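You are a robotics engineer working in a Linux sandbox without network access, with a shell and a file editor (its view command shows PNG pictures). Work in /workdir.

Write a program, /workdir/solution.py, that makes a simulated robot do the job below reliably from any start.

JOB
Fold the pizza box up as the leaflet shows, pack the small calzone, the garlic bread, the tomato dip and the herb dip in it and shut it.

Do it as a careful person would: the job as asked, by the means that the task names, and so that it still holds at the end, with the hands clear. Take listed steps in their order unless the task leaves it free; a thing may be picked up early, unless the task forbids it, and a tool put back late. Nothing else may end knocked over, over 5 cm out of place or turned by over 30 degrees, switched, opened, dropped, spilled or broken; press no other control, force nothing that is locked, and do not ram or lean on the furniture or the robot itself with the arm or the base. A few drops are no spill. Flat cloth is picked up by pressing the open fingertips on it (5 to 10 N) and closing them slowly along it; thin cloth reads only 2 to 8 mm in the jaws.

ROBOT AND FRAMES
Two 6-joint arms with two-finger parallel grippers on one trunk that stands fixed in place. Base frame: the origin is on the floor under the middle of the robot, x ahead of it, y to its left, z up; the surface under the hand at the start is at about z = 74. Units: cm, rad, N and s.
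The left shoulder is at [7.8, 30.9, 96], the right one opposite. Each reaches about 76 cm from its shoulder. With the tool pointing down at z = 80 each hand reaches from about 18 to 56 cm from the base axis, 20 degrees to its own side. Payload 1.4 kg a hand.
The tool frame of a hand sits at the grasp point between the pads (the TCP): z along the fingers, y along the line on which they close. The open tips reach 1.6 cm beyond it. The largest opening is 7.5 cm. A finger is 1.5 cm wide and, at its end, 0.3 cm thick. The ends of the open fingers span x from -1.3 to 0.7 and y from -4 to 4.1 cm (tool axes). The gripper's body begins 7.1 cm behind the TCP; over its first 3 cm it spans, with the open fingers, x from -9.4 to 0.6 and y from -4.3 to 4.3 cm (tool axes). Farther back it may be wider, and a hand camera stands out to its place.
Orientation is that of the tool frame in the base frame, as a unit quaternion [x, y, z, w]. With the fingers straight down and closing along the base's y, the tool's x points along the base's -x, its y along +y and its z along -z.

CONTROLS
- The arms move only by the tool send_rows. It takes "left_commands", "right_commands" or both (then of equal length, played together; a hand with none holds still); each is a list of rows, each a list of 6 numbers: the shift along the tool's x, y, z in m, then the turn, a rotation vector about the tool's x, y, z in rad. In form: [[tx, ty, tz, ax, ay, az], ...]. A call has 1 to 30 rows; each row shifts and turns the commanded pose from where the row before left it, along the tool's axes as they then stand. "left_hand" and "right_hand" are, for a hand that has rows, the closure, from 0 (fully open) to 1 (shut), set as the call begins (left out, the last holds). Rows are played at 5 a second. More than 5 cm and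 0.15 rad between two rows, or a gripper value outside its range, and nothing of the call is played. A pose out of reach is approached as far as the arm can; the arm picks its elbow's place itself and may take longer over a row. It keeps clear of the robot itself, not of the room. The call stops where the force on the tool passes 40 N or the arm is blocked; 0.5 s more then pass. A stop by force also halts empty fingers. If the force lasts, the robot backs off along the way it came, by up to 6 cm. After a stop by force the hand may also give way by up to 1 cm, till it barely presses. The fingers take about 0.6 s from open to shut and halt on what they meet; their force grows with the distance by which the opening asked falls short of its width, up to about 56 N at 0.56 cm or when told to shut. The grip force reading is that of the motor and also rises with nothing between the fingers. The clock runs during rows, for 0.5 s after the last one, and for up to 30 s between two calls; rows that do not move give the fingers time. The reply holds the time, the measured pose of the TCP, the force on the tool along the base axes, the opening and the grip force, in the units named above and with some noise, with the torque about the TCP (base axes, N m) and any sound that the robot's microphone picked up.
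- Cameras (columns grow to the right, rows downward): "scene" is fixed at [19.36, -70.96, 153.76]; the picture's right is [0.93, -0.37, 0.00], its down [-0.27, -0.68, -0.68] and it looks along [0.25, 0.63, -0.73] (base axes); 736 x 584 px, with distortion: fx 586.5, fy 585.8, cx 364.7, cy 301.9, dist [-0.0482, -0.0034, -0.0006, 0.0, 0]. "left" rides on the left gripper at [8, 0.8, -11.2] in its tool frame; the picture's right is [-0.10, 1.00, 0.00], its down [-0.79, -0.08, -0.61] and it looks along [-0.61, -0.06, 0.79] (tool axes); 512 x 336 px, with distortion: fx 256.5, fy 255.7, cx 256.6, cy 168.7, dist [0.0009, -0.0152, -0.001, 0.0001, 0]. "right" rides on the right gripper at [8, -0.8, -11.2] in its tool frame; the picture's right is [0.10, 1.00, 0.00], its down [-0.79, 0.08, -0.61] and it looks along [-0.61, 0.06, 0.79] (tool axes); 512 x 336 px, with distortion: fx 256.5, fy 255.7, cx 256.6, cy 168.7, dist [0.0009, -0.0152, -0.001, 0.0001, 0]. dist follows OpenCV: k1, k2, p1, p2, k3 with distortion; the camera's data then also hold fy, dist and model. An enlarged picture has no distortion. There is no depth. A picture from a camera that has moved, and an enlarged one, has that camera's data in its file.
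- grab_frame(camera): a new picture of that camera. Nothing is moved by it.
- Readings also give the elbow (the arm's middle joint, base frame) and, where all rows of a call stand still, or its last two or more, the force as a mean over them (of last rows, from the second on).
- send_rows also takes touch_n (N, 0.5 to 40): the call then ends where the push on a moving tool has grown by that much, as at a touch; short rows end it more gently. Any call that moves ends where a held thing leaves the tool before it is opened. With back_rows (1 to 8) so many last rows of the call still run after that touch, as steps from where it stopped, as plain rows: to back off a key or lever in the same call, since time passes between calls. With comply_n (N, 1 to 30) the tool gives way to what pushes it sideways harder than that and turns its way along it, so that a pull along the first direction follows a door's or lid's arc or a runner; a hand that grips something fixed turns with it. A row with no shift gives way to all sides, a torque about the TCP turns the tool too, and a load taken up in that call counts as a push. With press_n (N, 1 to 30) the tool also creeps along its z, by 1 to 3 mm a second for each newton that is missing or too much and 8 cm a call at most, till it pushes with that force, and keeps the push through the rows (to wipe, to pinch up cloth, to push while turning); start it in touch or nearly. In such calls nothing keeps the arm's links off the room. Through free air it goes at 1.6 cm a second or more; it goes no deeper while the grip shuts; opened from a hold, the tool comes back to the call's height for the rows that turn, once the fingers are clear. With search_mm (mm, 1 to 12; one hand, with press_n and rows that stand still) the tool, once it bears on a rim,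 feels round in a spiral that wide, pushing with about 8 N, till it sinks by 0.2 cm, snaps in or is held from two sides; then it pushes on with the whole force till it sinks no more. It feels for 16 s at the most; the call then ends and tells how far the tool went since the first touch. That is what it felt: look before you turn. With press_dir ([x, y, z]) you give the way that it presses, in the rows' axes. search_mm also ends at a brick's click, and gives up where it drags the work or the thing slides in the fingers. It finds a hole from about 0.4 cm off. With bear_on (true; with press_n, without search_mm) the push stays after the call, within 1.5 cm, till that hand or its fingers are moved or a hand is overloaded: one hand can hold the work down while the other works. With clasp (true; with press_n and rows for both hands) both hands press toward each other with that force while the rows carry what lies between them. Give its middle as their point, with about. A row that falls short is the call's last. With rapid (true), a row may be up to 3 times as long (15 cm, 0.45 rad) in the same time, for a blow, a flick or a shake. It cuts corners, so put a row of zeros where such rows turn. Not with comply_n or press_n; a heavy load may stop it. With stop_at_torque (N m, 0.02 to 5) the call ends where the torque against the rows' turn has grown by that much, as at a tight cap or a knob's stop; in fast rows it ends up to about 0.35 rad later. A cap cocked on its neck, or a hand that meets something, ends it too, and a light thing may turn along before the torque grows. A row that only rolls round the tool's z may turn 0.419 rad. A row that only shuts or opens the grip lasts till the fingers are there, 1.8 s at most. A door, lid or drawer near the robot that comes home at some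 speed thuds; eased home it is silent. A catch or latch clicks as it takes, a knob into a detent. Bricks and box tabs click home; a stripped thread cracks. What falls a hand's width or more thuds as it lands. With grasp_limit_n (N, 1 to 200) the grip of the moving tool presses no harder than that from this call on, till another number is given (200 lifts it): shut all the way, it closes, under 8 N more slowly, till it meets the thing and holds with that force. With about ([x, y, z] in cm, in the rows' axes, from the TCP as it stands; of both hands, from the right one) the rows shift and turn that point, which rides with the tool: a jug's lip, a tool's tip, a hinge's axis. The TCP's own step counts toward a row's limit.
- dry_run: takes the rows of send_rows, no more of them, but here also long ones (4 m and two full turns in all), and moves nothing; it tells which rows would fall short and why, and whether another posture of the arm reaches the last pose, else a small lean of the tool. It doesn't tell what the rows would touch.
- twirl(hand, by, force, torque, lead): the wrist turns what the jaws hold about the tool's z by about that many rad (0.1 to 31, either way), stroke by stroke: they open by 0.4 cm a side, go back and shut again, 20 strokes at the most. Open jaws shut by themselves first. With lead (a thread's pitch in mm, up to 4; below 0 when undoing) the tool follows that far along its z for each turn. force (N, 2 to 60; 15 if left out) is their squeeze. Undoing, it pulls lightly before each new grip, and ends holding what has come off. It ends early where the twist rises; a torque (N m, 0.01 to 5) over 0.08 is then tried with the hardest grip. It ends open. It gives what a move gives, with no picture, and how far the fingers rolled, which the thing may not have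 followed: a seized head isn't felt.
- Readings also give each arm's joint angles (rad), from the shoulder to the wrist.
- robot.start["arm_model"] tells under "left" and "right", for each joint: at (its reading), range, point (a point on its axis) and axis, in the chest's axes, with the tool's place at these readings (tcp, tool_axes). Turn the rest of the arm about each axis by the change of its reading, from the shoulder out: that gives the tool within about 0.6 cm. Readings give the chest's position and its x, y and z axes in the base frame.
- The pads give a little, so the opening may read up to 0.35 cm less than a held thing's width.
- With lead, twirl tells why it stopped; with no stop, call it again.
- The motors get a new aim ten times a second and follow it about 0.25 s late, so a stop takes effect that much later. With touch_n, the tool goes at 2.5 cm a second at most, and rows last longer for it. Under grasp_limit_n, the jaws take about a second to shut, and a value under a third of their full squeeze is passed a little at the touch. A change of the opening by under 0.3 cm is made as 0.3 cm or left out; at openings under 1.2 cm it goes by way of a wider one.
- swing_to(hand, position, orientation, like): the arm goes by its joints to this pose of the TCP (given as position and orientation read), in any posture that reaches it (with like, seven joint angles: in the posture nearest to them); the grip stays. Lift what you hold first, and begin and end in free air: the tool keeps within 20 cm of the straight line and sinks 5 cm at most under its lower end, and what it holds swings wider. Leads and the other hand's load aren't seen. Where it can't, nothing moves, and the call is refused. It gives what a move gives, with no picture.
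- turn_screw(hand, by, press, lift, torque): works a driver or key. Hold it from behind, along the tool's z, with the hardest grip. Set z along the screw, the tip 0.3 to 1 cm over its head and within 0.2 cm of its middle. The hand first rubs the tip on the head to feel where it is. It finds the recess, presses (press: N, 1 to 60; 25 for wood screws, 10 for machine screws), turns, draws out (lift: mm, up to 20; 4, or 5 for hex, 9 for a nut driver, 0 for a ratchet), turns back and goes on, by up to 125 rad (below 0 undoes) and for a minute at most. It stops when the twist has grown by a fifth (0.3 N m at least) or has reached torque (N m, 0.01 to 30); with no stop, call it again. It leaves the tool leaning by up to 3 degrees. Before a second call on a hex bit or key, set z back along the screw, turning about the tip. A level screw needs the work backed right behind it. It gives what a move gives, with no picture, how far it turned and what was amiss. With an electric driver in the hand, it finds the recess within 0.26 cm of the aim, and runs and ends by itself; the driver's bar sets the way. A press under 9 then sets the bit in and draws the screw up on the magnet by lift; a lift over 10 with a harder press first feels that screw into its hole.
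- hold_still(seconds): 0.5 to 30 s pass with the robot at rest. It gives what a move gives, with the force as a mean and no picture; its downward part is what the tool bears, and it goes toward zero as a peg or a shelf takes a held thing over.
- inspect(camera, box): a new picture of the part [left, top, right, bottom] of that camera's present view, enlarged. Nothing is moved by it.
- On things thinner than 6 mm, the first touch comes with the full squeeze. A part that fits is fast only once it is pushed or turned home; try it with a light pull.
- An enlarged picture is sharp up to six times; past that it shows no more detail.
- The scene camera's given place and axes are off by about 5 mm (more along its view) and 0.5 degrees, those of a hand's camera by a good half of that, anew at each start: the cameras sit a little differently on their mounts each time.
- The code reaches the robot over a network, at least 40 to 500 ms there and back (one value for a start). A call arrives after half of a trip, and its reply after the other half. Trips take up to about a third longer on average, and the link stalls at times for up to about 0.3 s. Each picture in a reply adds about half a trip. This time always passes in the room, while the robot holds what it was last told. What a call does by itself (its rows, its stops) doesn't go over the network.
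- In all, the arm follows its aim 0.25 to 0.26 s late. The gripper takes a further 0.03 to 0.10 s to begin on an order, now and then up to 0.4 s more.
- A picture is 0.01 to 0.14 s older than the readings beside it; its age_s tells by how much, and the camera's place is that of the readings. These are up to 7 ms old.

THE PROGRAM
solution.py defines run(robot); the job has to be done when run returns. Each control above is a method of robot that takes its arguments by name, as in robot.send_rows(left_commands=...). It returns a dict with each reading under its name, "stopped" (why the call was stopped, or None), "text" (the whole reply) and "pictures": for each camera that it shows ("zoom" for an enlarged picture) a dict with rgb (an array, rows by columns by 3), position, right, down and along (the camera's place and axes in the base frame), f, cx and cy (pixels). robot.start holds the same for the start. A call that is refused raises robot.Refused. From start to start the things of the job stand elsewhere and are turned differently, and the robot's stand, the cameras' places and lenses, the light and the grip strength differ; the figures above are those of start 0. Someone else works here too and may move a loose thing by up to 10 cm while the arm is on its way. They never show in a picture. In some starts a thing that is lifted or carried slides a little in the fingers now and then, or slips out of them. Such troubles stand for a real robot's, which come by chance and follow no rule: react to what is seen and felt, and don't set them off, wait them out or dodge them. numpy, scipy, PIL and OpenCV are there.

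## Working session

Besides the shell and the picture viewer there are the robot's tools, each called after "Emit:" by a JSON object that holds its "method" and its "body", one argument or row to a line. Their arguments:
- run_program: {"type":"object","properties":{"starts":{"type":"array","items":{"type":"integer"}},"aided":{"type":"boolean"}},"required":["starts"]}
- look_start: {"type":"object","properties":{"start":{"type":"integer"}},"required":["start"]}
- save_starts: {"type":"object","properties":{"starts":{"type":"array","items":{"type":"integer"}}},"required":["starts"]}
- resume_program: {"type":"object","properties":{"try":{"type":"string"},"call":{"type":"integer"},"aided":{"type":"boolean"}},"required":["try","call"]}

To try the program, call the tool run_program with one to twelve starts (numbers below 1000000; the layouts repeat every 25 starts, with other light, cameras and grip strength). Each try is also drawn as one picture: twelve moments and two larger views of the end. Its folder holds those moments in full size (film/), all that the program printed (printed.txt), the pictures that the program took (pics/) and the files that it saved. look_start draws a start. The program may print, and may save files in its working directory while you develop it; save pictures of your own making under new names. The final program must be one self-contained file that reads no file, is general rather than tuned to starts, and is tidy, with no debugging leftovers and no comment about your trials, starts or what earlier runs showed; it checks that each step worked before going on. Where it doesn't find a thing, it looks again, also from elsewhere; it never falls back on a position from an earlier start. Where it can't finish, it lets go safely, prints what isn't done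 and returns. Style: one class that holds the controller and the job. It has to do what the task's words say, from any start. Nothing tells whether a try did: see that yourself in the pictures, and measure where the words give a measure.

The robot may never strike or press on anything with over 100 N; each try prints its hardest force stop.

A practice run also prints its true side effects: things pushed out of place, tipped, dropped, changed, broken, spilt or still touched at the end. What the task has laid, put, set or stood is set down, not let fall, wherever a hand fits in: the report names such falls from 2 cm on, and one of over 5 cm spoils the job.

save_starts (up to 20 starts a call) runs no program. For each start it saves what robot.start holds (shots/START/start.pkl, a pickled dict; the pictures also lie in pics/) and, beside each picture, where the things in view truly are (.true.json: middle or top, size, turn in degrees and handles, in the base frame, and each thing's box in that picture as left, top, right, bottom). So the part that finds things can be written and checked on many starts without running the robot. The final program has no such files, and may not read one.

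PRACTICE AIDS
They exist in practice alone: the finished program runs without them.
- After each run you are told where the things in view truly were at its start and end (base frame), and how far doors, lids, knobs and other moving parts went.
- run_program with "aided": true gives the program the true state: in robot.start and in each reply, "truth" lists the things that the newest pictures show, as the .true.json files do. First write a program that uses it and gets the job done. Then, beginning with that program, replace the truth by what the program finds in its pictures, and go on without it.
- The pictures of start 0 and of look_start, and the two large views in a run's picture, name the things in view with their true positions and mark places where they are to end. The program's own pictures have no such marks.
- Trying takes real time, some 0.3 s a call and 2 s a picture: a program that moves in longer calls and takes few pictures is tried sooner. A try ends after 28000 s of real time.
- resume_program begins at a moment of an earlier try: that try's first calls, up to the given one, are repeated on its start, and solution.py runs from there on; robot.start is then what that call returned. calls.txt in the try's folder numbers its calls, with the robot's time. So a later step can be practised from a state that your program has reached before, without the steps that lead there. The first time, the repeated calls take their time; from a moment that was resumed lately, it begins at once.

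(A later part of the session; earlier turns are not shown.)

Emit:
{"method": "run_program", "body": {
  "starts": [103,104,105,106,107,108,109,110,111,118],
  "aided": true
}}

```text
start 103: the program ran to its end; ended at 1908 s after 1430 calls; force stops 0; side effects: none; picture: runs/077_start103/film.png
truly, at the start (base frame, cm): pizza box middle [33.2, -4.2, 74.1], turned 0.0 degrees; small calzone middle [41.9, 45.3, 76.5], turned 132.0 degrees; pizza box inside top [33.2, -4.0, 74.3], turned 0.0 degrees; garlic bread middle [33.1, 55.1, 76.2], turned 132.0 degrees; tomato dip middle [40.1, -32.6, 75.5], turned -47.0 degrees; herb dip middle [39.2, -46.2, 75.5], turned 153.0 degrees; pizza box front wall middle [33.2, -16.8, 74.1], turned to -0.0 degrees (shut 90.0, open 0.0); pizza box wall top middle [33.3, -19.6, 74.1], turned to -0.0 degrees (shut 90.0, open 0.0); pizza box inner wall middle [33.3, -22.3, 74.1], turned to 0.0 degrees (shut 90.0, open 0.0); pizza box left front ear middle [21.1, -16.9, 74.1], turned to -0.0 degrees (shut 90.0, open 0.0); pizza box left side middle [21.1, -4.2, 74.1], turned to 0.0 degrees (shut 90.0, open 0.0); pizza box lid middle [33.1, 20.6, 74.1], turned to 0.0 degrees (shut 90.0, open 0.0); pizza box back wall middle [33.2, 8.5, 74.1], turned to -0.0 degrees (shut 90.0, open 0.0); pizza box right front ear middle [45.3, -16.9, 74.1], turned to -0.0 degrees (shut 90.0, open 0.0); pizza box right side middle [45.3, -4.1, 74.1], turned to 0.0 degrees (shut 90.0, open 0.0); pizza box left lid wing middle [22.0, 20.9, 74.1], turned to 0.0 degrees (shut 90.0, open 0.0)
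truly, at the end (base frame, cm): pizza box middle [39.6, -11.4, 74.1], turned 5.0 degrees; pizza box left front ear middle [33.6, -21.7, 76.6], turned to 89.6 degrees (shut 90.0, open 0.0); serving board middle [38.0, 49.7, 74.5], turned 43.0 degrees; pizza box wall top middle [40.4, -21.2, 79.1], turned to 88.7 degrees (shut 90.0, open 0.0); pizza box front wall middle [40.4, -21.5, 76.6], turned to 89.4 degrees (shut 90.0, open 0.0); pizza box inner wall middle [40.3, -20.8, 76.7], turned to 90.5 degrees (shut 90.0, open 0.0); pizza box lid flap middle [40.3, -20.4, 76.4], turned to 85.3 degrees (shut 90.0, open 0.0); pizza box left side middle [30.0, -12.1, 76.6], turned to 89.6 degrees (shut 90.0, open 0.0); pizza box left lid wing middle [30.3, -11.7, 76.8], turned to 88.2 degrees (shut 90.0, open 0.0); pizza box lid middle [39.5, -10.7, 78.7], turned to 94.4 degrees (shut 90.0, open 0.0); pizza box right side middle [49.2, -10.6, 76.6], turned to 89.6 degrees (shut 90.0, open 0.0); pizza box left back ear middle [31.9, -2.1, 76.6], turned to 89.5 degrees (shut 90.0, open 0.0); pizza box back wall middle [38.8, -1.2, 76.6], turned to 87.5 degrees (shut 90.0, open 0.0)
truly, parts that move: pizza box front wall turns from 90 (shut) to 0 (open) degrees: -0 at the start, -0 to 93.3 on the way, 89.4 at the end; pizza box wall top turns from 90 (shut) to 0 (open) degrees: -0 at the start, -1.2 to 98.4 on the way, 88.7 at the end; pizza box inner wall turns from 90 (shut) to 0 (open) degrees: 0 at the start, -1.4 to 110.7 on the way, 90.5 at the end; pizza box left front ear turns from 90 (shut) to 0 (open) degrees: -0 at the start, -32.3 to 139.7 on the way, 89.6 at the end; pizza box left side turns from 90 (shut) to 0 (open) degrees: 0 at the start, 0 to 143.2 on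 the way, 89.6 at the end; pizza box lid turns from 90 (shut) to 0 (open) degrees: 0 at the start, -1.4 to 94.4 on the way, 94.4 at the end; pizza box back wall turns from 90 (shut) to 0 (open) degrees: -0 at the start, -2.3 to 90.6 on the way, 87.5 at the end; pizza box right front ear turns from 90 (shut) to 0 (open) degrees: -0 at the start, -30.8 to 142.9 on the way, 89.6 at the end

start 104: the program ran to its end; ended at 1761 s after 1503 calls; force stops 0; side effects: none; picture: runs/077_start104/film.png
truly, at the start (base frame, cm): pizza box middle [40.2, -16.0, 74.1], turned -7.0 degrees; small calzone middle [50.5, 41.5, 76.5], turned 38.0 degrees; pizza box inside top [40.3, -15.8, 74.3], turned -7.0 degrees; garlic bread middle [61.0, 49.5, 76.2], turned 38.0 degrees; tomato dip middle [33.6, -42.6, 75.5], turned 169.0 degrees; herb dip middle [35.6, -53.4, 75.5], turned 59.0 degrees; pizza box front wall middle [38.7, -28.5, 74.1], turned to -0.0 degrees (shut 90.0, open 0.0); pizza box wall top middle [38.3, -31.3, 74.1], turned to -0.0 degrees (shut 90.0, open 0.0); pizza box inner wall middle [38.0, -34.0, 74.1], turned to 0.0 degrees (shut 90.0, open 0.0); pizza box left front ear middle [26.7, -27.1, 74.1], turned to -0.0 degrees (shut 90.0, open 0.0); pizza box left side middle [28.2, -14.5, 74.1], turned to 0.0 degrees (shut 90.0, open 0.0); pizza box right front ear middle [50.7, -30.1, 74.1], turned to -0.0 degrees (shut 90.0, open 0.0); pizza box right side middle [52.3, -17.5, 74.1], turned to 0.0 degrees (shut 90.0, open 0.0); pizza box back wall middle [41.8, -3.5, 74.1], turned to -0.0 degrees (shut 90.0, open 0.0); pizza box left back ear middle [29.8, -2.0, 74.1], turned to 0.0 degrees (shut 90.0, open 0.0); serving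 board middle [55.3, 45.0, 74.5], turned -52.0 degrees
truly, at the end (base frame, cm): pizza box wall top middle [40.5, -21.9, 79.1], turned to 86.6 degrees (shut 90.0, open 0.0); pizza box front wall middle [40.6, -22.3, 76.6], turned to 89.4 degrees (shut 90.0, open 0.0); pizza box inner wall middle [40.5, -21.6, 76.7], turned to 92.6 degrees (shut 90.0, open 0.0); pizza box lid flap middle [40.5, -21.1, 76.4], turned to 85.3 degrees (shut 90.0, open 0.0); pizza box left side middle [30.3, -12.7, 76.6], turned to 89.6 degrees (shut 90.0, open 0.0); pizza box left lid wing middle [30.7, -12.2, 76.8], turned to 88.5 degrees (shut 90.0, open 0.0); serving board middle [55.3, 45.0, 74.5], turned -52.0 degrees; pizza box lid middle [39.9, -11.4, 78.7], turned to 94.4 degrees (shut 90.0, open 0.0); pizza box right lid wing middle [49.2, -11.1, 76.8], turned to 88.4 degrees (shut 90.0, open 0.0); pizza box right side middle [49.6, -11.5, 76.6], turned to 89.6 degrees (shut 90.0, open 0.0); pizza box back wall middle [39.3, -1.8, 76.6], turned to 87.5 degrees (shut 90.0, open 0.0)
truly, parts that move: pizza box front wall turns from 90 (shut) to 0 (open) degrees: -0 at the start, -0 to 93.3 on the way, 89.4 at the end; pizza box wall top turns from 90 (shut) to 0 (open) degrees: -0 at the start, -1.4 to 98.4 on the way, 86.6 at the end; pizza box inner wall turns from 90 (shut) to 0 (open) degrees: 0 at the start, -1.5 to 109.3 on the way, 92.6 at the end; pizza box left front ear turns from 90 (shut) to 0 (open) degrees: -0 at the start, -31.9 to 136.4 on the way, 89.6 at the end; pizza box left side turns from 90 (shut) to 0 (open) degrees: 0 at the start, 0 to 143.7 on the way, 89.6 at the end; pizza box right front ear turns from 90 (shut) to 0 (open) degrees: -0 at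 the start, -31.6 to 139.6 on the way, 89.6 at the end; pizza box right side turns from 90 (shut) to 0 (open) degrees: 0 at the start, 0 to 146 on the way, 89.6 at the end; pizza box back wall turns from 90 (shut) to 0 (open) degrees: -0 at the start, -4 to 90.6 on the way, 87.5 at the end

start 105: the program ran to its end; ended at 1841 s after 1582 calls; force stops 0; side effects: none; picture: runs/077_start105/film.png
truly, at the start (base frame, cm): pizza box middle [38.5, 6.8, 74.1], turned -3.0 degrees; small calzone middle [50.0, 50.9, 76.5], turned 171.0 degrees; pizza box inside top [38.5, 7.0, 74.3], turned -3.0 degrees; garlic bread middle [37.0, 53.0, 76.2], turned 171.0 degrees; tomato dip middle [33.5, -21.3, 75.5], turned 140.0 degrees; herb dip middle [44.8, -21.6, 75.5], turned 49.0 degrees; pizza box left back ear middle [27.1, 20.0, 74.1], turned to 0.0 degrees (shut 90.0, open 0.0); pizza box back wall middle [39.2, 19.4, 74.1], turned to -0.0 degrees (shut 90.0, open 0.0); pizza box left lid wing middle [28.8, 32.5, 74.1], turned to 0.0 degrees (shut 90.0, open 0.0); pizza box lid middle [39.9, 31.5, 74.1], turned to 0.0 degrees (shut 90.0, open 0.0); pizza box left side middle [26.4, 7.5, 74.1], turned to 0.0 degrees (shut 90.0, open 0.0); pizza box right back ear middle [51.3, 18.7, 74.1], turned to 0.0 degrees (shut 90.0, open 0.0); pizza box right lid wing middle [51.0, 31.2, 74.1], turned to 0.0 degrees (shut 90.0, open 0.0); pizza box lid flap middle [40.6, 43.1, 74.1], turned to 0.0 degrees (shut 90.0, open 0.0); pizza box right side middle [50.6, 6.1, 74.1], turned to 0.0 degrees (shut 90.0, open 0.0); pizza box inner wall middle [37.5, -11.3, 74.1], turned to 0.0 degrees (shut 90.0, open 0.0)
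truly, at the end (base frame, cm): pizza box middle [38.4, -12.3, 74.1], turned 2.0 degrees; pizza box left front ear middle [32.1, -22.5, 76.6], turned to 89.6 degrees (shut 90.0, open 0.0); pizza box wall top middle [38.8, -22.2, 79.1], turned to 87.6 degrees (shut 90.0, open 0.0); pizza box front wall middle [38.8, -22.5, 76.6], turned to 89.4 degrees (shut 90.0, open 0.0); pizza box inner wall middle [38.8, -21.8, 76.7], turned to 91.6 degrees (shut 90.0, open 0.0); pizza box lid flap middle [38.8, -21.4, 76.4], turned to 85.3 degrees (shut 90.0, open 0.0); serving board middle [44.1, 51.8, 74.5], turned 82.0 degrees; pizza box left side middle [28.7, -12.8, 76.6], turned to 89.6 degrees (shut 90.0, open 0.0); pizza box left lid wing middle [29.1, -12.3, 76.8], turned to 89.0 degrees (shut 90.0, open 0.0); pizza box lid middle [38.4, -11.6, 78.7], turned to 94.4 degrees (shut 90.0, open 0.0); pizza box right side middle [48.0, -11.9, 76.6], turned to 89.6 degrees (shut 90.0, open 0.0); pizza box back wall middle [37.9, -2.1, 76.6], turned to 87.5 degrees (shut 90.0, open 0.0)
truly, parts that move: pizza box left back ear turns from 90 (shut) to 0 (open) degrees: 0 at the start, -17.5 to 154.5 on the way, 89.4 at the end; pizza box back wall turns from 90 (shut) to 0 (open) degrees: -0 at the start, -1.7 to 90.6 on the way, 87.5 at the end; pizza box left lid wing turns from 90 (shut) to 0 (open) degrees: 0 at the start, -0.7 to 150.8 on the way, 89 at the end; pizza box lid turns from 90 (shut) to 0 (open) degrees: 0 at the start, -1.5 to 94.5 on the way, 94.4 at the end; pizza box left side turns from 90 (shut) to 0 (open) degrees: 0 at the start, 0 to 143.6 on the way, 89.6 at the end; pizza box right back ear turns from 90 (shut) to 0 (open) degrees: 0 at the start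, -23.3 to 157.9 on the way, 93.6 at the end; pizza box right lid wing turns from 90 (shut) to 0 (open) degrees: 0 at the start, -0.3 to 149.1 on the way, 88.3 at the end; pizza box lid flap turns from 90 (shut) to 0 (open) degrees: 0 at the start, -22.4 to 110.9 on the way, 85.3 at the end
Could not pack the garlic bread: no hand can get at the garlic bread.

start 106: the program ran to its end; ended at 2057 s after 1408 calls; force stops 0; side effects: none; picture: runs/077_start106/film.png
truly, at the start (base frame, cm): pizza box middle [31.5, -8.5, 74.1], turned -2.0 degrees; small calzone middle [55.9, 38.9, 76.5], turned 147.0 degrees; pizza box inside top [31.5, -8.3, 74.3], turned -2.0 degrees; garlic bread middle [45.0, 46.3, 76.2], turned 147.0 degrees; tomato dip middle [33.7, -37.1, 75.5], turned 66.0 degrees; herb dip middle [29.2, -46.7, 75.5], turned 54.0 degrees; pizza box front wall middle [31.2, -21.1, 74.1], turned to -0.0 degrees (shut 90.0, open 0.0); pizza box wall top middle [31.1, -23.9, 74.1], turned to -0.0 degrees (shut 90.0, open 0.0); pizza box inner wall middle [31.0, -26.6, 74.1], turned to 0.0 degrees (shut 90.0, open 0.0); pizza box right front ear middle [43.3, -21.6, 74.1], turned to -0.0 degrees (shut 90.0, open 0.0); pizza box left front ear middle [19.1, -20.9, 74.1], turned to -0.0 degrees (shut 90.0, open 0.0); pizza box right side middle [43.6, -8.8, 74.1], turned to 0.0 degrees (shut 90.0, open 0.0); serving board middle [51.0, 42.3, 74.5], turned 57.0 degrees; pizza box left side middle [19.4, -8.2, 74.1], turned to 0.0 degrees (shut 90.0, open 0.0); pizza box lid flap middle [32.5, 27.9, 74.1], turned to 0.0 degrees (shut 90.0, open 0.0); pizza box back wall middle [31.9, 4.1, 74.1], turned to -0.0 degrees (shut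 90.0, open 0.0)
truly, at the end (base frame, cm): pizza box middle [39.8, -11.8, 74.1], turned 8.0 degrees; pizza box left front ear middle [34.5, -22.5, 76.6], turned to 89.6 degrees (shut 90.0, open 0.0); pizza box wall top middle [41.2, -21.6, 79.1], turned to 88.3 degrees (shut 90.0, open 0.0); pizza box front wall middle [41.3, -21.9, 76.6], turned to 89.4 degrees (shut 90.0, open 0.0); pizza box inner wall middle [41.2, -21.2, 76.7], turned to 90.9 degrees (shut 90.0, open 0.0); pizza box lid flap middle [41.1, -20.7, 76.4], turned to 85.3 degrees (shut 90.0, open 0.0); serving board middle [50.9, 42.2, 74.5], turned 57.0 degrees; pizza box left side middle [30.2, -13.2, 76.6], turned to 89.6 degrees (shut 90.0, open 0.0); pizza box left lid wing middle [30.5, -12.7, 76.8], turned to 88.3 degrees (shut 90.0, open 0.0); pizza box lid middle [39.7, -11.1, 78.7], turned to 94.4 degrees (shut 90.0, open 0.0); pizza box right lid wing middle [48.9, -10.0, 76.8], turned to 88.3 degrees (shut 90.0, open 0.0); pizza box right side middle [49.3, -10.4, 76.6], turned to 89.6 degrees (shut 90.0, open 0.0); pizza box left back ear middle [31.5, -3.1, 76.6], turned to 89.5 degrees (shut 90.0, open 0.0); pizza box back wall middle [38.3, -1.7, 76.6], turned to 87.5 degrees (shut 90.0, open 0.0)
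truly, parts that move: pizza box front wall turns from 90 (shut) to 0 (open) degrees: -0 at the start, -0 to 92.9 on the way, 89.4 at the end; pizza box wall top turns from 90 (shut) to 0 (open) degrees: -0 at the start, -1.2 to 98.3 on the way, 88.3 at the end; pizza box inner wall turns from 90 (shut) to 0 (open) degrees: 0 at the start, -1.4 to 109.5 on the way, 90.9 at the end; pizza box right front ear turns from 90 (shut) to 0 (open) degrees: -0 at the start, -32.7 to 142.5 on the way, 89.6 at the end; pizza box left front ear turns from 90 (shut) to 0 (open) degrees: -0 at the start, -32.7 to 142 on the way, 89.6 at the end; pizza box right side turns from 90 (shut) to 0 (open) degrees: 0 at the start, 0 to 144.2 on the way, 89.6 at the end; pizza box left side turns from 90 (shut) to 0 (open) degrees: 0 at the start, 0 to 143 on the way, 89.6 at the end; pizza box lid flap turns from 90 (shut) to 0 (open) degrees: 0 at the start, -20.7 to 113.1 on the way, 85.3 at the end

start 107: the program ran to its end; ended at 1821 s after 1451 calls; force stops 0; side effects: none; picture: runs/077_start107/film.png
truly, at the start (base frame, cm): pizza box middle [43.0, -11.2, 74.1], turned 19.0 degrees; small calzone middle [54.9, 40.9, 76.5], turned 138.0 degrees; pizza box inside top [43.0, -11.0, 74.3], turned 19.0 degrees; garlic bread middle [45.1, 49.8, 76.2], turned 138.0 degrees; tomato dip middle [31.5, -45.4, 75.5], turned -85.0 degrees; herb dip middle [56.1, -38.4, 75.5], turned -61.0 degrees; pizza box left side middle [31.6, -15.2, 74.1], turned to 0.0 degrees (shut 90.0, open 0.0); pizza box lid middle [34.8, 12.1, 74.1], turned to 0.0 degrees (shut 90.0, open 0.0); pizza box lid flap middle [31.0, 23.1, 74.1], turned to 0.0 degrees (shut 90.0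, open 0.0); pizza box right lid wing middle [45.2, 16.1, 74.1], turned to 0.0 degrees (shut 90.0, open 0.0); pizza box left front ear middle [35.8, -27.2, 74.1], turned to -0.0 degrees (shut 90.0, open 0.0); pizza box front wall middle [47.2, -23.1, 74.1], turned to -0.0 degrees (shut 90.0, open 0.0); pizza box left lid wing middle [24.2, 8.8, 74.1], turned to 0.0 degrees (shut 90.0, open 0.0); pizza box wall top middle [48.1, -25.7, 74.1], turned to -0.0 degrees (shut 90.0, open 0.0); pizza box back wall middle [38.8, 0.7, 74.1], turned to -0.0 degrees (shut 90.0, open 0.0); pizza box left back ear middle [27.4, -3.3, 74.1], turned to 0.0 degrees (shut 90.0, open 0.0)
truly, at the end (base frame, cm): pizza box middle [39.0, -11.4, 74.1], turned 9.0 degrees; pizza box left front ear middle [33.9, -22.2, 76.6], turned to 89.6 degrees (shut 90.0, open 0.0); pizza box wall top middle [40.6, -21.2, 79.1], turned to 88.0 degrees (shut 90.0, open 0.0); pizza box front wall middle [40.6, -21.5, 76.6], turned to 89.4 degrees (shut 90.0, open 0.0); pizza box inner wall middle [40.5, -20.8, 76.7], turned to 91.1 degrees (shut 90.0, open 0.0); pizza box left side middle [29.5, -13.0, 76.6], turned to 89.6 degrees (shut 90.0, open 0.0); pizza box left lid wing middle [29.8, -12.5, 76.8], turned to 89.4 degrees (shut 90.0, open 0.0); serving board middle [50.4, 44.9, 74.5], turned 49.0 degrees; pizza box lid middle [38.9, -10.7, 78.7], turned to 94.4 degrees (shut 90.0, open 0.0); pizza box right lid wing middle [48.1, -9.5, 76.8], turned to 88.3 degrees (shut 90.0, open 0.0); pizza box right side middle [48.5, -9.9, 76.6], turned to 89.6 degrees (shut 90.0, open 0.0); pizza box back wall middle [37.3, -1.3, 76.6], turned to 87.5 degrees (shut 90.0, open 0.0)
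truly, parts that move: pizza box left side turns from 90 (shut) to 0 (open) degrees: 0 at the start, 0 to 143.5 on the way, 89.6 at the end; pizza box lid turns from 90 (shut) to 0 (open) degrees: 0 at the start, -1.5 to 94.4 on the way, 94.4 at the end; pizza box lid flap turns from 90 (shut) to 0 (open) degrees: 0 at the start, -20.9 to 113.4 on the way, 85.3 at the end; pizza box right lid wing turns from 90 (shut) to 0 (open) degrees: 0 at the start, -1 to 148 on the way, 88.3 at the end; pizza box left front ear turns from 90 (shut) to 0 (open) degrees: -0 at the start, -34.3 to 139 on the way, 89.6 at the end; pizza box front wall turns from 90 (shut) to 0 (open) degrees: -0 at the start, -0 to 92.8 on the way, 89.4 at the end; pizza box left lid wing turns from 90 (shut) to 0 (open) degrees: 0 at the start, -0.2 to 150.9 on the way, 89.4 at the end; pizza box wall top turns from 90 (shut) to 0 (open) degrees: -0 at the start, -1.5 to 98.4 on the way, 88 at the end

start 108: the program ran to its end; ended at 1661 s after 1450 calls; force stops 0; side effects: none; picture: runs/077_start108/film.png
truly, at the start (base frame, cm): pizza box middle [46.2, 8.3, 74.1], turned -16.0 degrees; small calzone middle [58.6, 55.3, 76.5], turned 144.0 degrees; pizza box inside top [46.2, 8.5, 74.3], turned -16.0 degrees; garlic bread middle [48.1, 63.1, 76.2], turned 144.0 degrees; herb dip middle [49.0, -26.7, 75.5], turned 95.0 degrees; serving board middle [53.9, 58.9, 74.5], turned 54.0 degrees; pizza box left lid wing middle [42.2, 35.4, 74.1], turned to 0.0 degrees (shut 90.0, open 0.0); pizza box lid flap middle [56.0, 43.3, 74.1], turned to 0.0 degrees (shut 90.0, open 0.0); pizza box inner wall middle [41.3, -9.2, 74.1], turned to 0.0 degrees (shut 90.0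, open 0.0); pizza box left back ear middle [37.9, 23.7, 74.1], turned to 0.0 degrees (shut 90.0, open 0.0); pizza box wall top middle [42.0, -6.5, 74.1], turned to -0.0 degrees (shut 90.0, open 0.0); pizza box lid middle [52.9, 32.1, 74.1], turned to 0.0 degrees (shut 90.0, open 0.0)
truly, at the end (base frame, cm): pizza box middle [40.5, -11.2, 74.1], turned 7.0 degrees; pizza box left front ear middle [34.9, -21.7, 76.6], turned to 89.6 degrees (shut 90.0, open 0.0); pizza box wall top middle [41.6, -20.9, 79.1], turned to 87.6 degrees (shut 90.0, open 0.0); pizza box front wall middle [41.7, -21.3, 76.6], turned to 89.4 degrees (shut 90.0, open 0.0); pizza box inner wall middle [41.6, -20.6, 76.7], turned to 91.5 degrees (shut 90.0, open 0.0); pizza box lid flap middle [41.5, -20.1, 76.4], turned to 85.3 degrees (shut 90.0, open 0.0); pizza box left side middle [30.9, -12.3, 76.6], turned to 89.6 degrees (shut 90.0, open 0.0); pizza box left lid wing middle [31.2, -11.8, 76.8], turned to 88.4 degrees (shut 90.0, open 0.0); pizza box lid middle [40.4, -10.5, 78.7], turned to 94.4 degrees (shut 90.0, open 0.0); pizza box right lid wing middle [49.6, -9.6, 76.8], turned to 88.3 degrees (shut 90.0, open 0.0); pizza box right side middle [50.1, -10.0, 76.6], turned to 89.6 degrees (shut 90.0, open 0.0); serving board middle [53.9, 58.9, 74.5], turned 54.0 degrees; pizza box back wall middle [39.3, -1.0, 76.6], turned to 87.5 degrees (shut 90.0, open 0.0)
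truly, parts that move: pizza box left lid wing turns from 90 (shut) to 0 (open) degrees: 0 at the start, -0.3 to 148.6 on the way, 88.4 at the end; pizza box lid flap turns from 90 (shut) to 0 (open) degrees: 0 at the start, -19.9 to 113.5 on the way, 85.3 at the end; pizza box inner wall turns from 90 (shut) to 0 (open) degrees: 0 at the start, -1.5 to 109.4 on the way, 91.5 at the end; pizza box left back ear turns from 90 (shut) to 0 (open) degrees: 0 at the start, -17.2 to 159 on the way, 89.6 at the end; pizza box wall top turns from 90 (shut) to 0 (open) degrees: -0 at the start, -1.4 to 98.3 on the way, 87.6 at the end; pizza box lid turns from 90 (shut) to 0 (open) degrees: 0 at the start, -1.6 to 94.4 on the way, 94.4 at the end; pizza box left side turns from 90 (shut) to 0 (open) degrees: 0 at the start, 0 to 143.5 on the way, 89.6 at the end; pizza box back wall turns from 90 (shut) to 0 (open) degrees: -0 at the start, -1.8 to 90.7 on the way, 87.5 at the end

start 109: the program ran to its end; ended at 1916 s after 1672 calls; force stops 0; side effects: pz calzone was dropped, not set down; small calzone was let fall 5 cm into its place; picture: runs/077_start109/film.png
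truly, at the start (base frame, cm): pizza box middle [44.6, -3.1, 74.1], turned 24.0 degrees; small calzone middle [64.8, 44.2, 76.5], turned -100.0 degrees; pizza box inside top [44.5, -3.0, 74.3], turned 24.0 degrees; garlic bread middle [62.5, 31.2, 76.2], turned -100.0 degrees; tomato dip middle [58.7, -36.8, 75.5], turned 29.0 degrees; herb dip middle [43.4, -39.8, 75.5], turned -109.0 degrees; pizza box left front ear middle [38.8, -19.7, 74.1], turned to -0.0 degrees (shut 90.0, open 0.0); pizza box left side middle [33.5, -8.1, 74.1], turned to 0.0 degrees (shut 90.0, open 0.0); pizza box front wall middle [49.8, -14.6, 74.1], turned to -0.0 degrees (shut 90.0, open 0.0); pizza box wall top middle [50.9, -17.2, 74.1], turned to -0.0 degrees (shut 90.0, open 0.0); pizza box inner wall middle [52.1, -19.7, 74.1], turned to 0.0 degrees (shut 90.0, open 0.0); pizza box left back ear middle [28.4, 3.3, 74.1], turned to 0.0 degrees (shut 90.0, open 0.0); pizza box lid flap middle [29.6, 30.0, 74.1], turned to 0.0 degrees (shut 90.0, open 0.0); pizza box back wall middle [39.4, 8.4, 74.1], turned to -0.0 degrees (shut 90.0, open 0.0); pizza box right front ear middle [60.9, -9.7, 74.1], turned to -0.0 degrees (shut 90.0, open 0.0); pizza box right side middle [55.6, 1.9, 74.1], turned to 0.0 degrees (shut 90.0, open 0.0)
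truly, at the end (base frame, cm): pizza box middle [40.0, -10.7, 74.1], turned 7.0 degrees; small calzone middle [54.2, -0.1, 75.4], turned 69.0 degrees; pizza box inside top [40.0, -10.5, 74.3], turned 7.0 degrees; garlic bread middle [43.8, -7.2, 75.5], turned -82.0 degrees; tomato dip middle [54.8, -48.9, 75.5], turned 28.0 degrees; herb dip middle [37.8, -49.3, 75.5], turned -109.0 degrees; pizza box lid flap middle [35.9, 22.9, 82.6], turned to 58.0 degrees (shut 90.0, open 0.0); pizza box left front ear middle [34.5, -21.3, 76.6], turned to 89.6 degrees (shut 90.0, open 0.0); pizza box wall top middle [41.2, -20.5, 79.1], turned to 87.9 degrees (shut 90.0, open 0.0); pizza box front wall middle [41.2, -20.8, 76.6], turned to 89.4 degrees (shut 90.0, open 0.0); pizza box inner wall middle [41.1, -20.1, 76.7], turned to 91.3 degrees (shut 90.0, open 0.0); pizza box left lid wing middle [28.0, 12.0, 79.6], turned to 88.5 degrees (shut 90.0, open 0.0); pizza box left side middle [30.4, -11.8, 76.6], turned to 89.2 degrees (shut 90.0, open 0.0); pizza box lid middle [37.1, 13.4, 77.7], turned to 12.5 degrees (shut 90.0, open 0.0); pizza box right lid wing middle [46.3, 14.2, 79.6], turned to 89.0 degrees (shut 90.0, open 0.0); serving board middle [60.4, 37.7, 74.5], turned 170.0 degrees
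truly, parts that move: pizza box left front ear turns from 90 (shut) to 0 (open) degrees: -0 at the start, -29.7 to 138.6 on the way, 89.6 at the end; pizza box left side turns from 90 (shut) to 0 (open) degrees: 0 at the start, 0 to 143.3 on the way, 89.2 at the end; pizza box front wall turns from 90 (shut) to 0 (open) degrees: -0 at the start, -0 to 93 on the way, 89.4 at the end; pizza box wall top turns from 90 (shut) to 0 (open) degrees: -0 at the start, -2.1 to 98.3 on the way, 87.9 at the end; pizza box inner wall turns from 90 (shut) to 0 (open) degrees: 0 at the start, -1.5 to 110.2 on the way, 91.3 at the end; pizza box left back ear turns from 90 (shut) to 0 (open) degrees: 0 at the start, -16.6 to 146.9 on the way, 87.5 at the end; pizza box lid flap turns from 90 (shut) to 0 (open) degrees: 0 at the start, -20.2 to 109 on the way, 58 at the end; pizza box back wall turns from 90 (shut) to 0 (open) degrees: -0 at the start, -3.7 to 25 on the way, 5.7 at the end
Could not pack the calzone: the calzone is not found.
Could not pack the calzone: the calzone is not found.
Could not pack the calzone: the calzone is not found.

start 110: the program ran to its end; ended at 1656 s after 1440 calls; force stops 0; side effects: pz bread broken; pz calzone was dropped, not set down; small calzone was let fall 9 cm into its place; picture: runs/077_start110/film.png
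truly, at the start (base frame, cm): pizza box middle [45.8, -5.3, 74.1], turned -13.0 degrees; small calzone middle [61.8, 41.9, 76.5], turned 139.0 degrees; pizza box inside top [45.9, -5.1, 74.3], turned -13.0 degrees; garlic bread middle [51.9, 50.7, 76.2], turned 139.0 degrees; tomato dip middle [36.9, -32.8, 75.5], turned 127.0 degrees; herb dip middle [54.3, -40.0, 75.5], turned -11.0 degrees; pizza box left front ear middle [31.1, -14.9, 74.1], turned to -0.0 degrees (shut 90.0, open 0.0); pizza box front wall middle [42.9, -17.6, 74.1], turned to -0.0 degrees (shut 90.0, open 0.0); pizza box wall top middle [42.2, -20.3, 74.1], turned to -0.0 degrees (shut 90.0, open 0.0); pizza box inner wall middle [41.6, -23.0, 74.1], turned to 0.0 degrees (shut 90.0, open 0.0); pizza box left side middle [34.0, -2.5, 74.1], turned to 0.0 degrees (shut 90.0, open 0.0); pizza box right front ear middle [54.6, -20.5, 74.1], turned to -0.0 degrees (shut 90.0, open 0.0); pizza box right side middle [57.6, -8.1, 74.1], turned to 0.0 degrees (shut 90.0, open 0.0); pizza box left back ear middle [37.0, 9.7, 74.1], turned to 0.0 degrees (shut 90.0, open 0.0); pizza box back wall middle [48.8, 7.0, 74.1], turned to -0.0 degrees (shut 90.0, open 0.0); pizza box right back ear middle [60.5, 4.1, 74.1], turned to 0.0 degrees (shut 90.0, open 0.0)
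truly, at the end (base frame, cm): pizza box middle [40.4, -10.9, 74.1], turned 11.0 degrees; small calzone middle [46.9, 3.0, 75.7], turned -160.0 degrees; pizza box inside top [40.4, -10.7, 74.3], turned 11.0 degrees; garlic bread middle [43.7, -6.7, 75.5], turned 105.0 degrees; tomato dip middle [31.7, -50.6, 75.5], turned 127.0 degrees; herb dip middle [49.5, -50.7, 75.5], turned -26.0 degrees; pizza box lid flap middle [34.1, 23.0, 80.7], turned to 57.2 degrees (shut 90.0, open 0.0); pizza box left front ear middle [35.6, -21.8, 76.6], turned to 89.6 degrees (shut 90.0, open 0.0); pizza box wall top middle [42.2, -20.6, 79.1], turned to 88.6 degrees (shut 90.0, open 0.0); pizza box front wall middle [42.3, -20.9, 76.6], turned to 89.4 degrees (shut 90.0, open 0.0); pizza box inner wall middle [42.1, -20.2, 76.7], turned to 90.6 degrees (shut 90.0, open 0.0); pizza box left lid wing middle [26.9, 11.3, 78.4], turned to 88.6 degrees (shut 90.0, open 0.0); pizza box lid middle [35.9, 13.1, 76.5], turned to 13.8 degrees (shut 90.0, open 0.0); pizza box left side middle [30.9, -12.7, 76.6], turned to 89.2 degrees (shut 90.0, open 0.0); pizza box right lid wing middle [45.0, 14.7, 78.4], turned to 89.1 degrees (shut 90.0, open 0.0); serving board middle [57.4, 46.0, 74.5], turned 49.0 degrees
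truly, parts that move: pizza box left front ear turns from 90 (shut) to 0 (open) degrees: -0 at the start, -28 to 136.8 on the way, 89.6 at the end; pizza box front wall turns from 90 (shut) to 0 (open) degrees: -0 at the start, -0 to 93 on the way, 89.4 at the end; pizza box wall top turns from 90 (shut) to 0 (open) degrees: -0 at the start, -1.3 to 98.4 on the way, 88.6 at the end; pizza box inner wall turns from 90 (shut) to 0 (open) degrees: 0 at the start, -1.5 to 109.2 on the way, 90.6 at the end; pizza box left side turns from 90 (shut) to 0 (open) degrees: 0 at the start, 0 to 143.3 on the way, 89.2 at the end; pizza box right front ear turns from 90 (shut) to 0 (open) degrees: -0 at the start, -31.9 to 139.4 on the way, 89.6 at the end; pizza box right side turns from 90 (shut) to 0 (open) degrees: 0 at the start, 0 to 146.1 on the way, 89.2 at the end; pizza box left back ear turns from 90 (shut) to 0 (open) degrees: 0 at the start, -16.7 to 158.7 on the way, 94.9 at the end
Could not pack the calzone: the calzone is not found.
Could not pack the calzone: the calzone is not found.
Could not pack the calzone: the calzone is not found.

start 111: the program ran to its end; ended at 2074 s after 1423 calls; force stops 0; side effects: none; picture: runs/077_start111/film.png
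truly, at the start (base frame, cm): pizza box middle [41.2, 2.2, 74.1], turned -12.0 degrees; small calzone middle [40.4, 51.6, 76.5], turned 30.0 degrees; pizza box inside top [41.3, 2.4, 74.3], turned -12.0 degrees; garlic bread middle [51.8, 58.2, 76.2], turned 30.0 degrees; tomato dip middle [58.5, -38.2, 75.5], turned 24.0 degrees; herb dip middle [31.3, -37.3, 75.5], turned 16.0 degrees; pizza box left lid wing middle [35.8, 29.1, 74.1], turned to 0.0 degrees (shut 90.0, open 0.0); serving board middle [45.6, 54.6, 74.5], turned -60.0 degrees; pizza box inner wall middle [37.3, -15.5, 74.1], turned to 0.0 degrees (shut 90.0, open 0.0); pizza box wall top middle [37.9, -12.8, 74.1], turned to -0.0 degrees (shut 90.0, open 0.0); pizza box lid flap middle [49.1, 37.7, 74.1], turned to 0.0 degrees (shut 90.0, open 0.0); pizza box front wall middle [38.5, -10.1, 74.1], turned to -0.0 degrees (shut 90.0, open 0.0); pizza box left front ear middle [26.7, -7.6, 74.1], turned to -0.0 degrees (shut 90.0, open 0.0); pizza box lid middle [46.6, 26.4, 74.1], turned to 0.0 degrees (shut 90.0, open 0.0); pizza box left back ear middle [32.1, 17.1, 74.1], turned to 0.0 degrees (shut 90.0, open 0.0); pizza box right front ear middle [50.3, -12.8, 74.1], turned to -0.0 degrees (shut 90.0, open 0.0)
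truly, at the end (base frame, cm): pizza box inside top [41.5, -10.8, 74.3], turned 5.0 degrees; pizza box left front ear middle [35.6, -21.4, 76.6], turned to 89.6 degrees (shut 90.0, open 0.0); pizza box wall top middle [42.3, -20.8, 79.1], turned to 88.9 degrees (shut 90.0, open 0.0); pizza box front wall middle [42.4, -21.2, 76.6], turned to 89.4 degrees (shut 90.0, open 0.0); pizza box inner wall middle [42.3, -20.5, 76.7], turned to 90.2 degrees (shut 90.0, open 0.0); pizza box lid flap middle [42.3, -20.0, 76.4], turned to 85.3 degrees (shut 90.0, open 0.0); serving board middle [45.6, 54.6, 74.5], turned -60.0 degrees; pizza box left side middle [31.9, -11.8, 76.6], turned to 89.6 degrees (shut 90.0, open 0.0); pizza box left lid wing middle [32.3, -11.3, 76.8], turned to 88.1 degrees (shut 90.0, open 0.0); pizza box lid middle [41.5, -10.3, 78.7], turned to 94.4 degrees (shut 90.0, open 0.0); pizza box right lid wing middle [50.7, -9.8, 76.8], turned to 88.4 degrees (shut 90.0, open 0.0); pizza box right side middle [51.2, -10.2, 76.6], turned to 89.6 degrees (shut 90.0, open 0.0); pizza box left back ear middle [33.8, -1.8, 76.6], turned to 89.4 degrees (shut 90.0, open 0.0); pizza box back wall middle [40.7, -0.8, 76.6], turned to 87.5 degrees (shut 90.0, open 0.0)
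truly, parts that move: pizza box left lid wing turns from 90 (shut) to 0 (open) degrees: 0 at the start, -0.6 to 148.2 on the way, 88.1 at the end; pizza box inner wall turns from 90 (shut) to 0 (open) degrees: 0 at the start, -1.4 to 109.5 on the way, 90.2 at the end; pizza box wall top turns from 90 (shut) to 0 (open) degrees: -0 at the start, -1.2 to 98.4 on the way, 88.9 at the end; pizza box lid flap turns from 90 (shut) to 0 (open) degrees: 0 at the start, -19.7 to 115.4 on the way, 85.3 at the end; pizza box front wall turns from 90 (shut) to 0 (open) degrees: -0 at the start, -0 to 93.5 on the way, 89.4 at the end; pizza box left front ear turns from 90 (shut) to 0 (open) degrees: -0 at the start, -33.5 to 139.9 on the way, 89.6 at the end; pizza box lid turns from 90 (shut) to 0 (open) degrees: 0 at the start, -1.4 to 94.5 on the way, 94.4 at the end; pizza box left back ear turns from 90 (shut) to 0 (open) degrees: 0 at the start, -13.4 to 148.5 on the way, 89.4 at the end

start 118: the program ran to its end; ended at 1640 s after 1336 calls; force stops 0; side effects: none; picture: runs/077_start118/film.png
truly, at the start (base frame, cm): pizza box middle [37.8, -19.1, 74.1], turned -7.0 degrees; small calzone middle [34.1, 45.1, 76.5], turned -73.0 degrees; pizza box inside top [37.8, -18.9, 74.3], turned -7.0 degrees; garlic bread middle [37.9, 32.5, 76.2], turned -73.0 degrees; tomato dip middle [29.8, -48.2, 75.5], turned 164.0 degrees; herb dip middle [53.4, -49.8, 75.5], turned -127.0 degrees; pizza box left side middle [25.8, -17.6, 74.1], turned to 0.0 degrees (shut 90.0, open 0.0); pizza box front wall middle [36.2, -31.6, 74.1], turned to -0.0 degrees (shut 90.0, open 0.0); pizza box left front ear middle [24.2, -30.2, 74.1], turned to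 -0.0 degrees (shut 90.0, open 0.0); pizza box wall top middle [35.8, -34.4, 74.1], turned to -0.0 degrees (shut 90.0, open 0.0); pizza box inner wall middle [35.5, -37.1, 74.1], turned to 0.0 degrees (shut 90.0, open 0.0); pizza box left lid wing middle [29.9, 7.2, 74.1], turned to 0.0 degrees (shut 90.0, open 0.0); pizza box right side middle [49.8, -20.6, 74.1], turned to 0.0 degrees (shut 90.0, open 0.0); pizza box back wall middle [39.4, -6.6, 74.1], turned to -0.0 degrees (shut 90.0, open 0.0); pizza box left back ear middle [27.4, -5.1, 74.1], turned to 0.0 degrees (shut 90.0, open 0.0); pizza box right front ear middle [48.2, -33.3, 74.1], turned to -0.0 degrees (shut 90.0, open 0.0)
truly, at the end (base frame, cm): pizza box middle [43.2, -14.1, 74.1], turned -3.0 degrees; serving board middle [35.8, 39.3, 74.5], turned -163.0 degrees; pizza box left front ear middle [36.0, -23.7, 76.6], turned to 89.6 degrees (shut 90.0, open 0.0); pizza box wall top middle [42.7, -24.0, 79.1], turned to 86.9 degrees (shut 90.0, open 0.0); pizza box front wall middle [42.7, -24.3, 76.6], turned to 89.4 degrees (shut 90.0, open 0.0); pizza box inner wall middle [42.7, -23.6, 76.7], turned to 92.3 degrees (shut 90.0, open 0.0); pizza box left side middle [33.5, -13.7, 76.6], turned to 89.6 degrees (shut 90.0, open 0.0); pizza box left lid wing middle [34.0, -13.3, 76.8], turned to 88.3 degrees (shut 90.0, open 0.0); pizza box lid middle [43.2, -13.5, 78.7], turned to 94.2 degrees (shut 90.0, open 0.0); pizza box right lid wing middle [52.5, -14.2, 76.8], turned to 88.1 degrees (shut 90.0, open 0.0); pizza box right side middle [52.8, -14.6, 76.6], turned to 89.6 degrees (shut 90.0, open 0.0); pizza box back wall middle [43.7, -3.9, 76.6], turned to 87.8 degrees (shut 90.0, open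 0.0)
truly, parts that move: pizza box left side turns from 90 (shut) to 0 (open) degrees: 0 at the start, 0 to 142.3 on the way, 89.6 at the end; pizza box front wall turns from 90 (shut) to 0 (open) degrees: -0 at the start, -0 to 93.5 on the way, 89.4 at the end; pizza box left front ear turns from 90 (shut) to 0 (open) degrees: -0 at the start, -34 to 141.8 on the way, 89.6 at the end; pizza box wall top turns from 90 (shut) to 0 (open) degrees: -0 at the start, -1.5 to 98.3 on the way, 86.9 at the end; pizza box inner wall turns from 90 (shut) to 0 (open) degrees: 0 at the start, -1.5 to 109.4 on the way, 92.3 at the end; pizza box left lid wing turns from 90 (shut) to 0 (open) degrees: 0 at the start, -0.1 to 148.2 on the way, 88.3 at the end; pizza box right side turns from 90 (shut) to 0 (open) degrees: 0 at the start, 0 to 144.9 on the way, 89.6 at the end; pizza box back wall turns from 90 (shut) to 0 (open) degrees: -0 at the start, -1.8 to 90.6 on the way, 87.8 at the end
```

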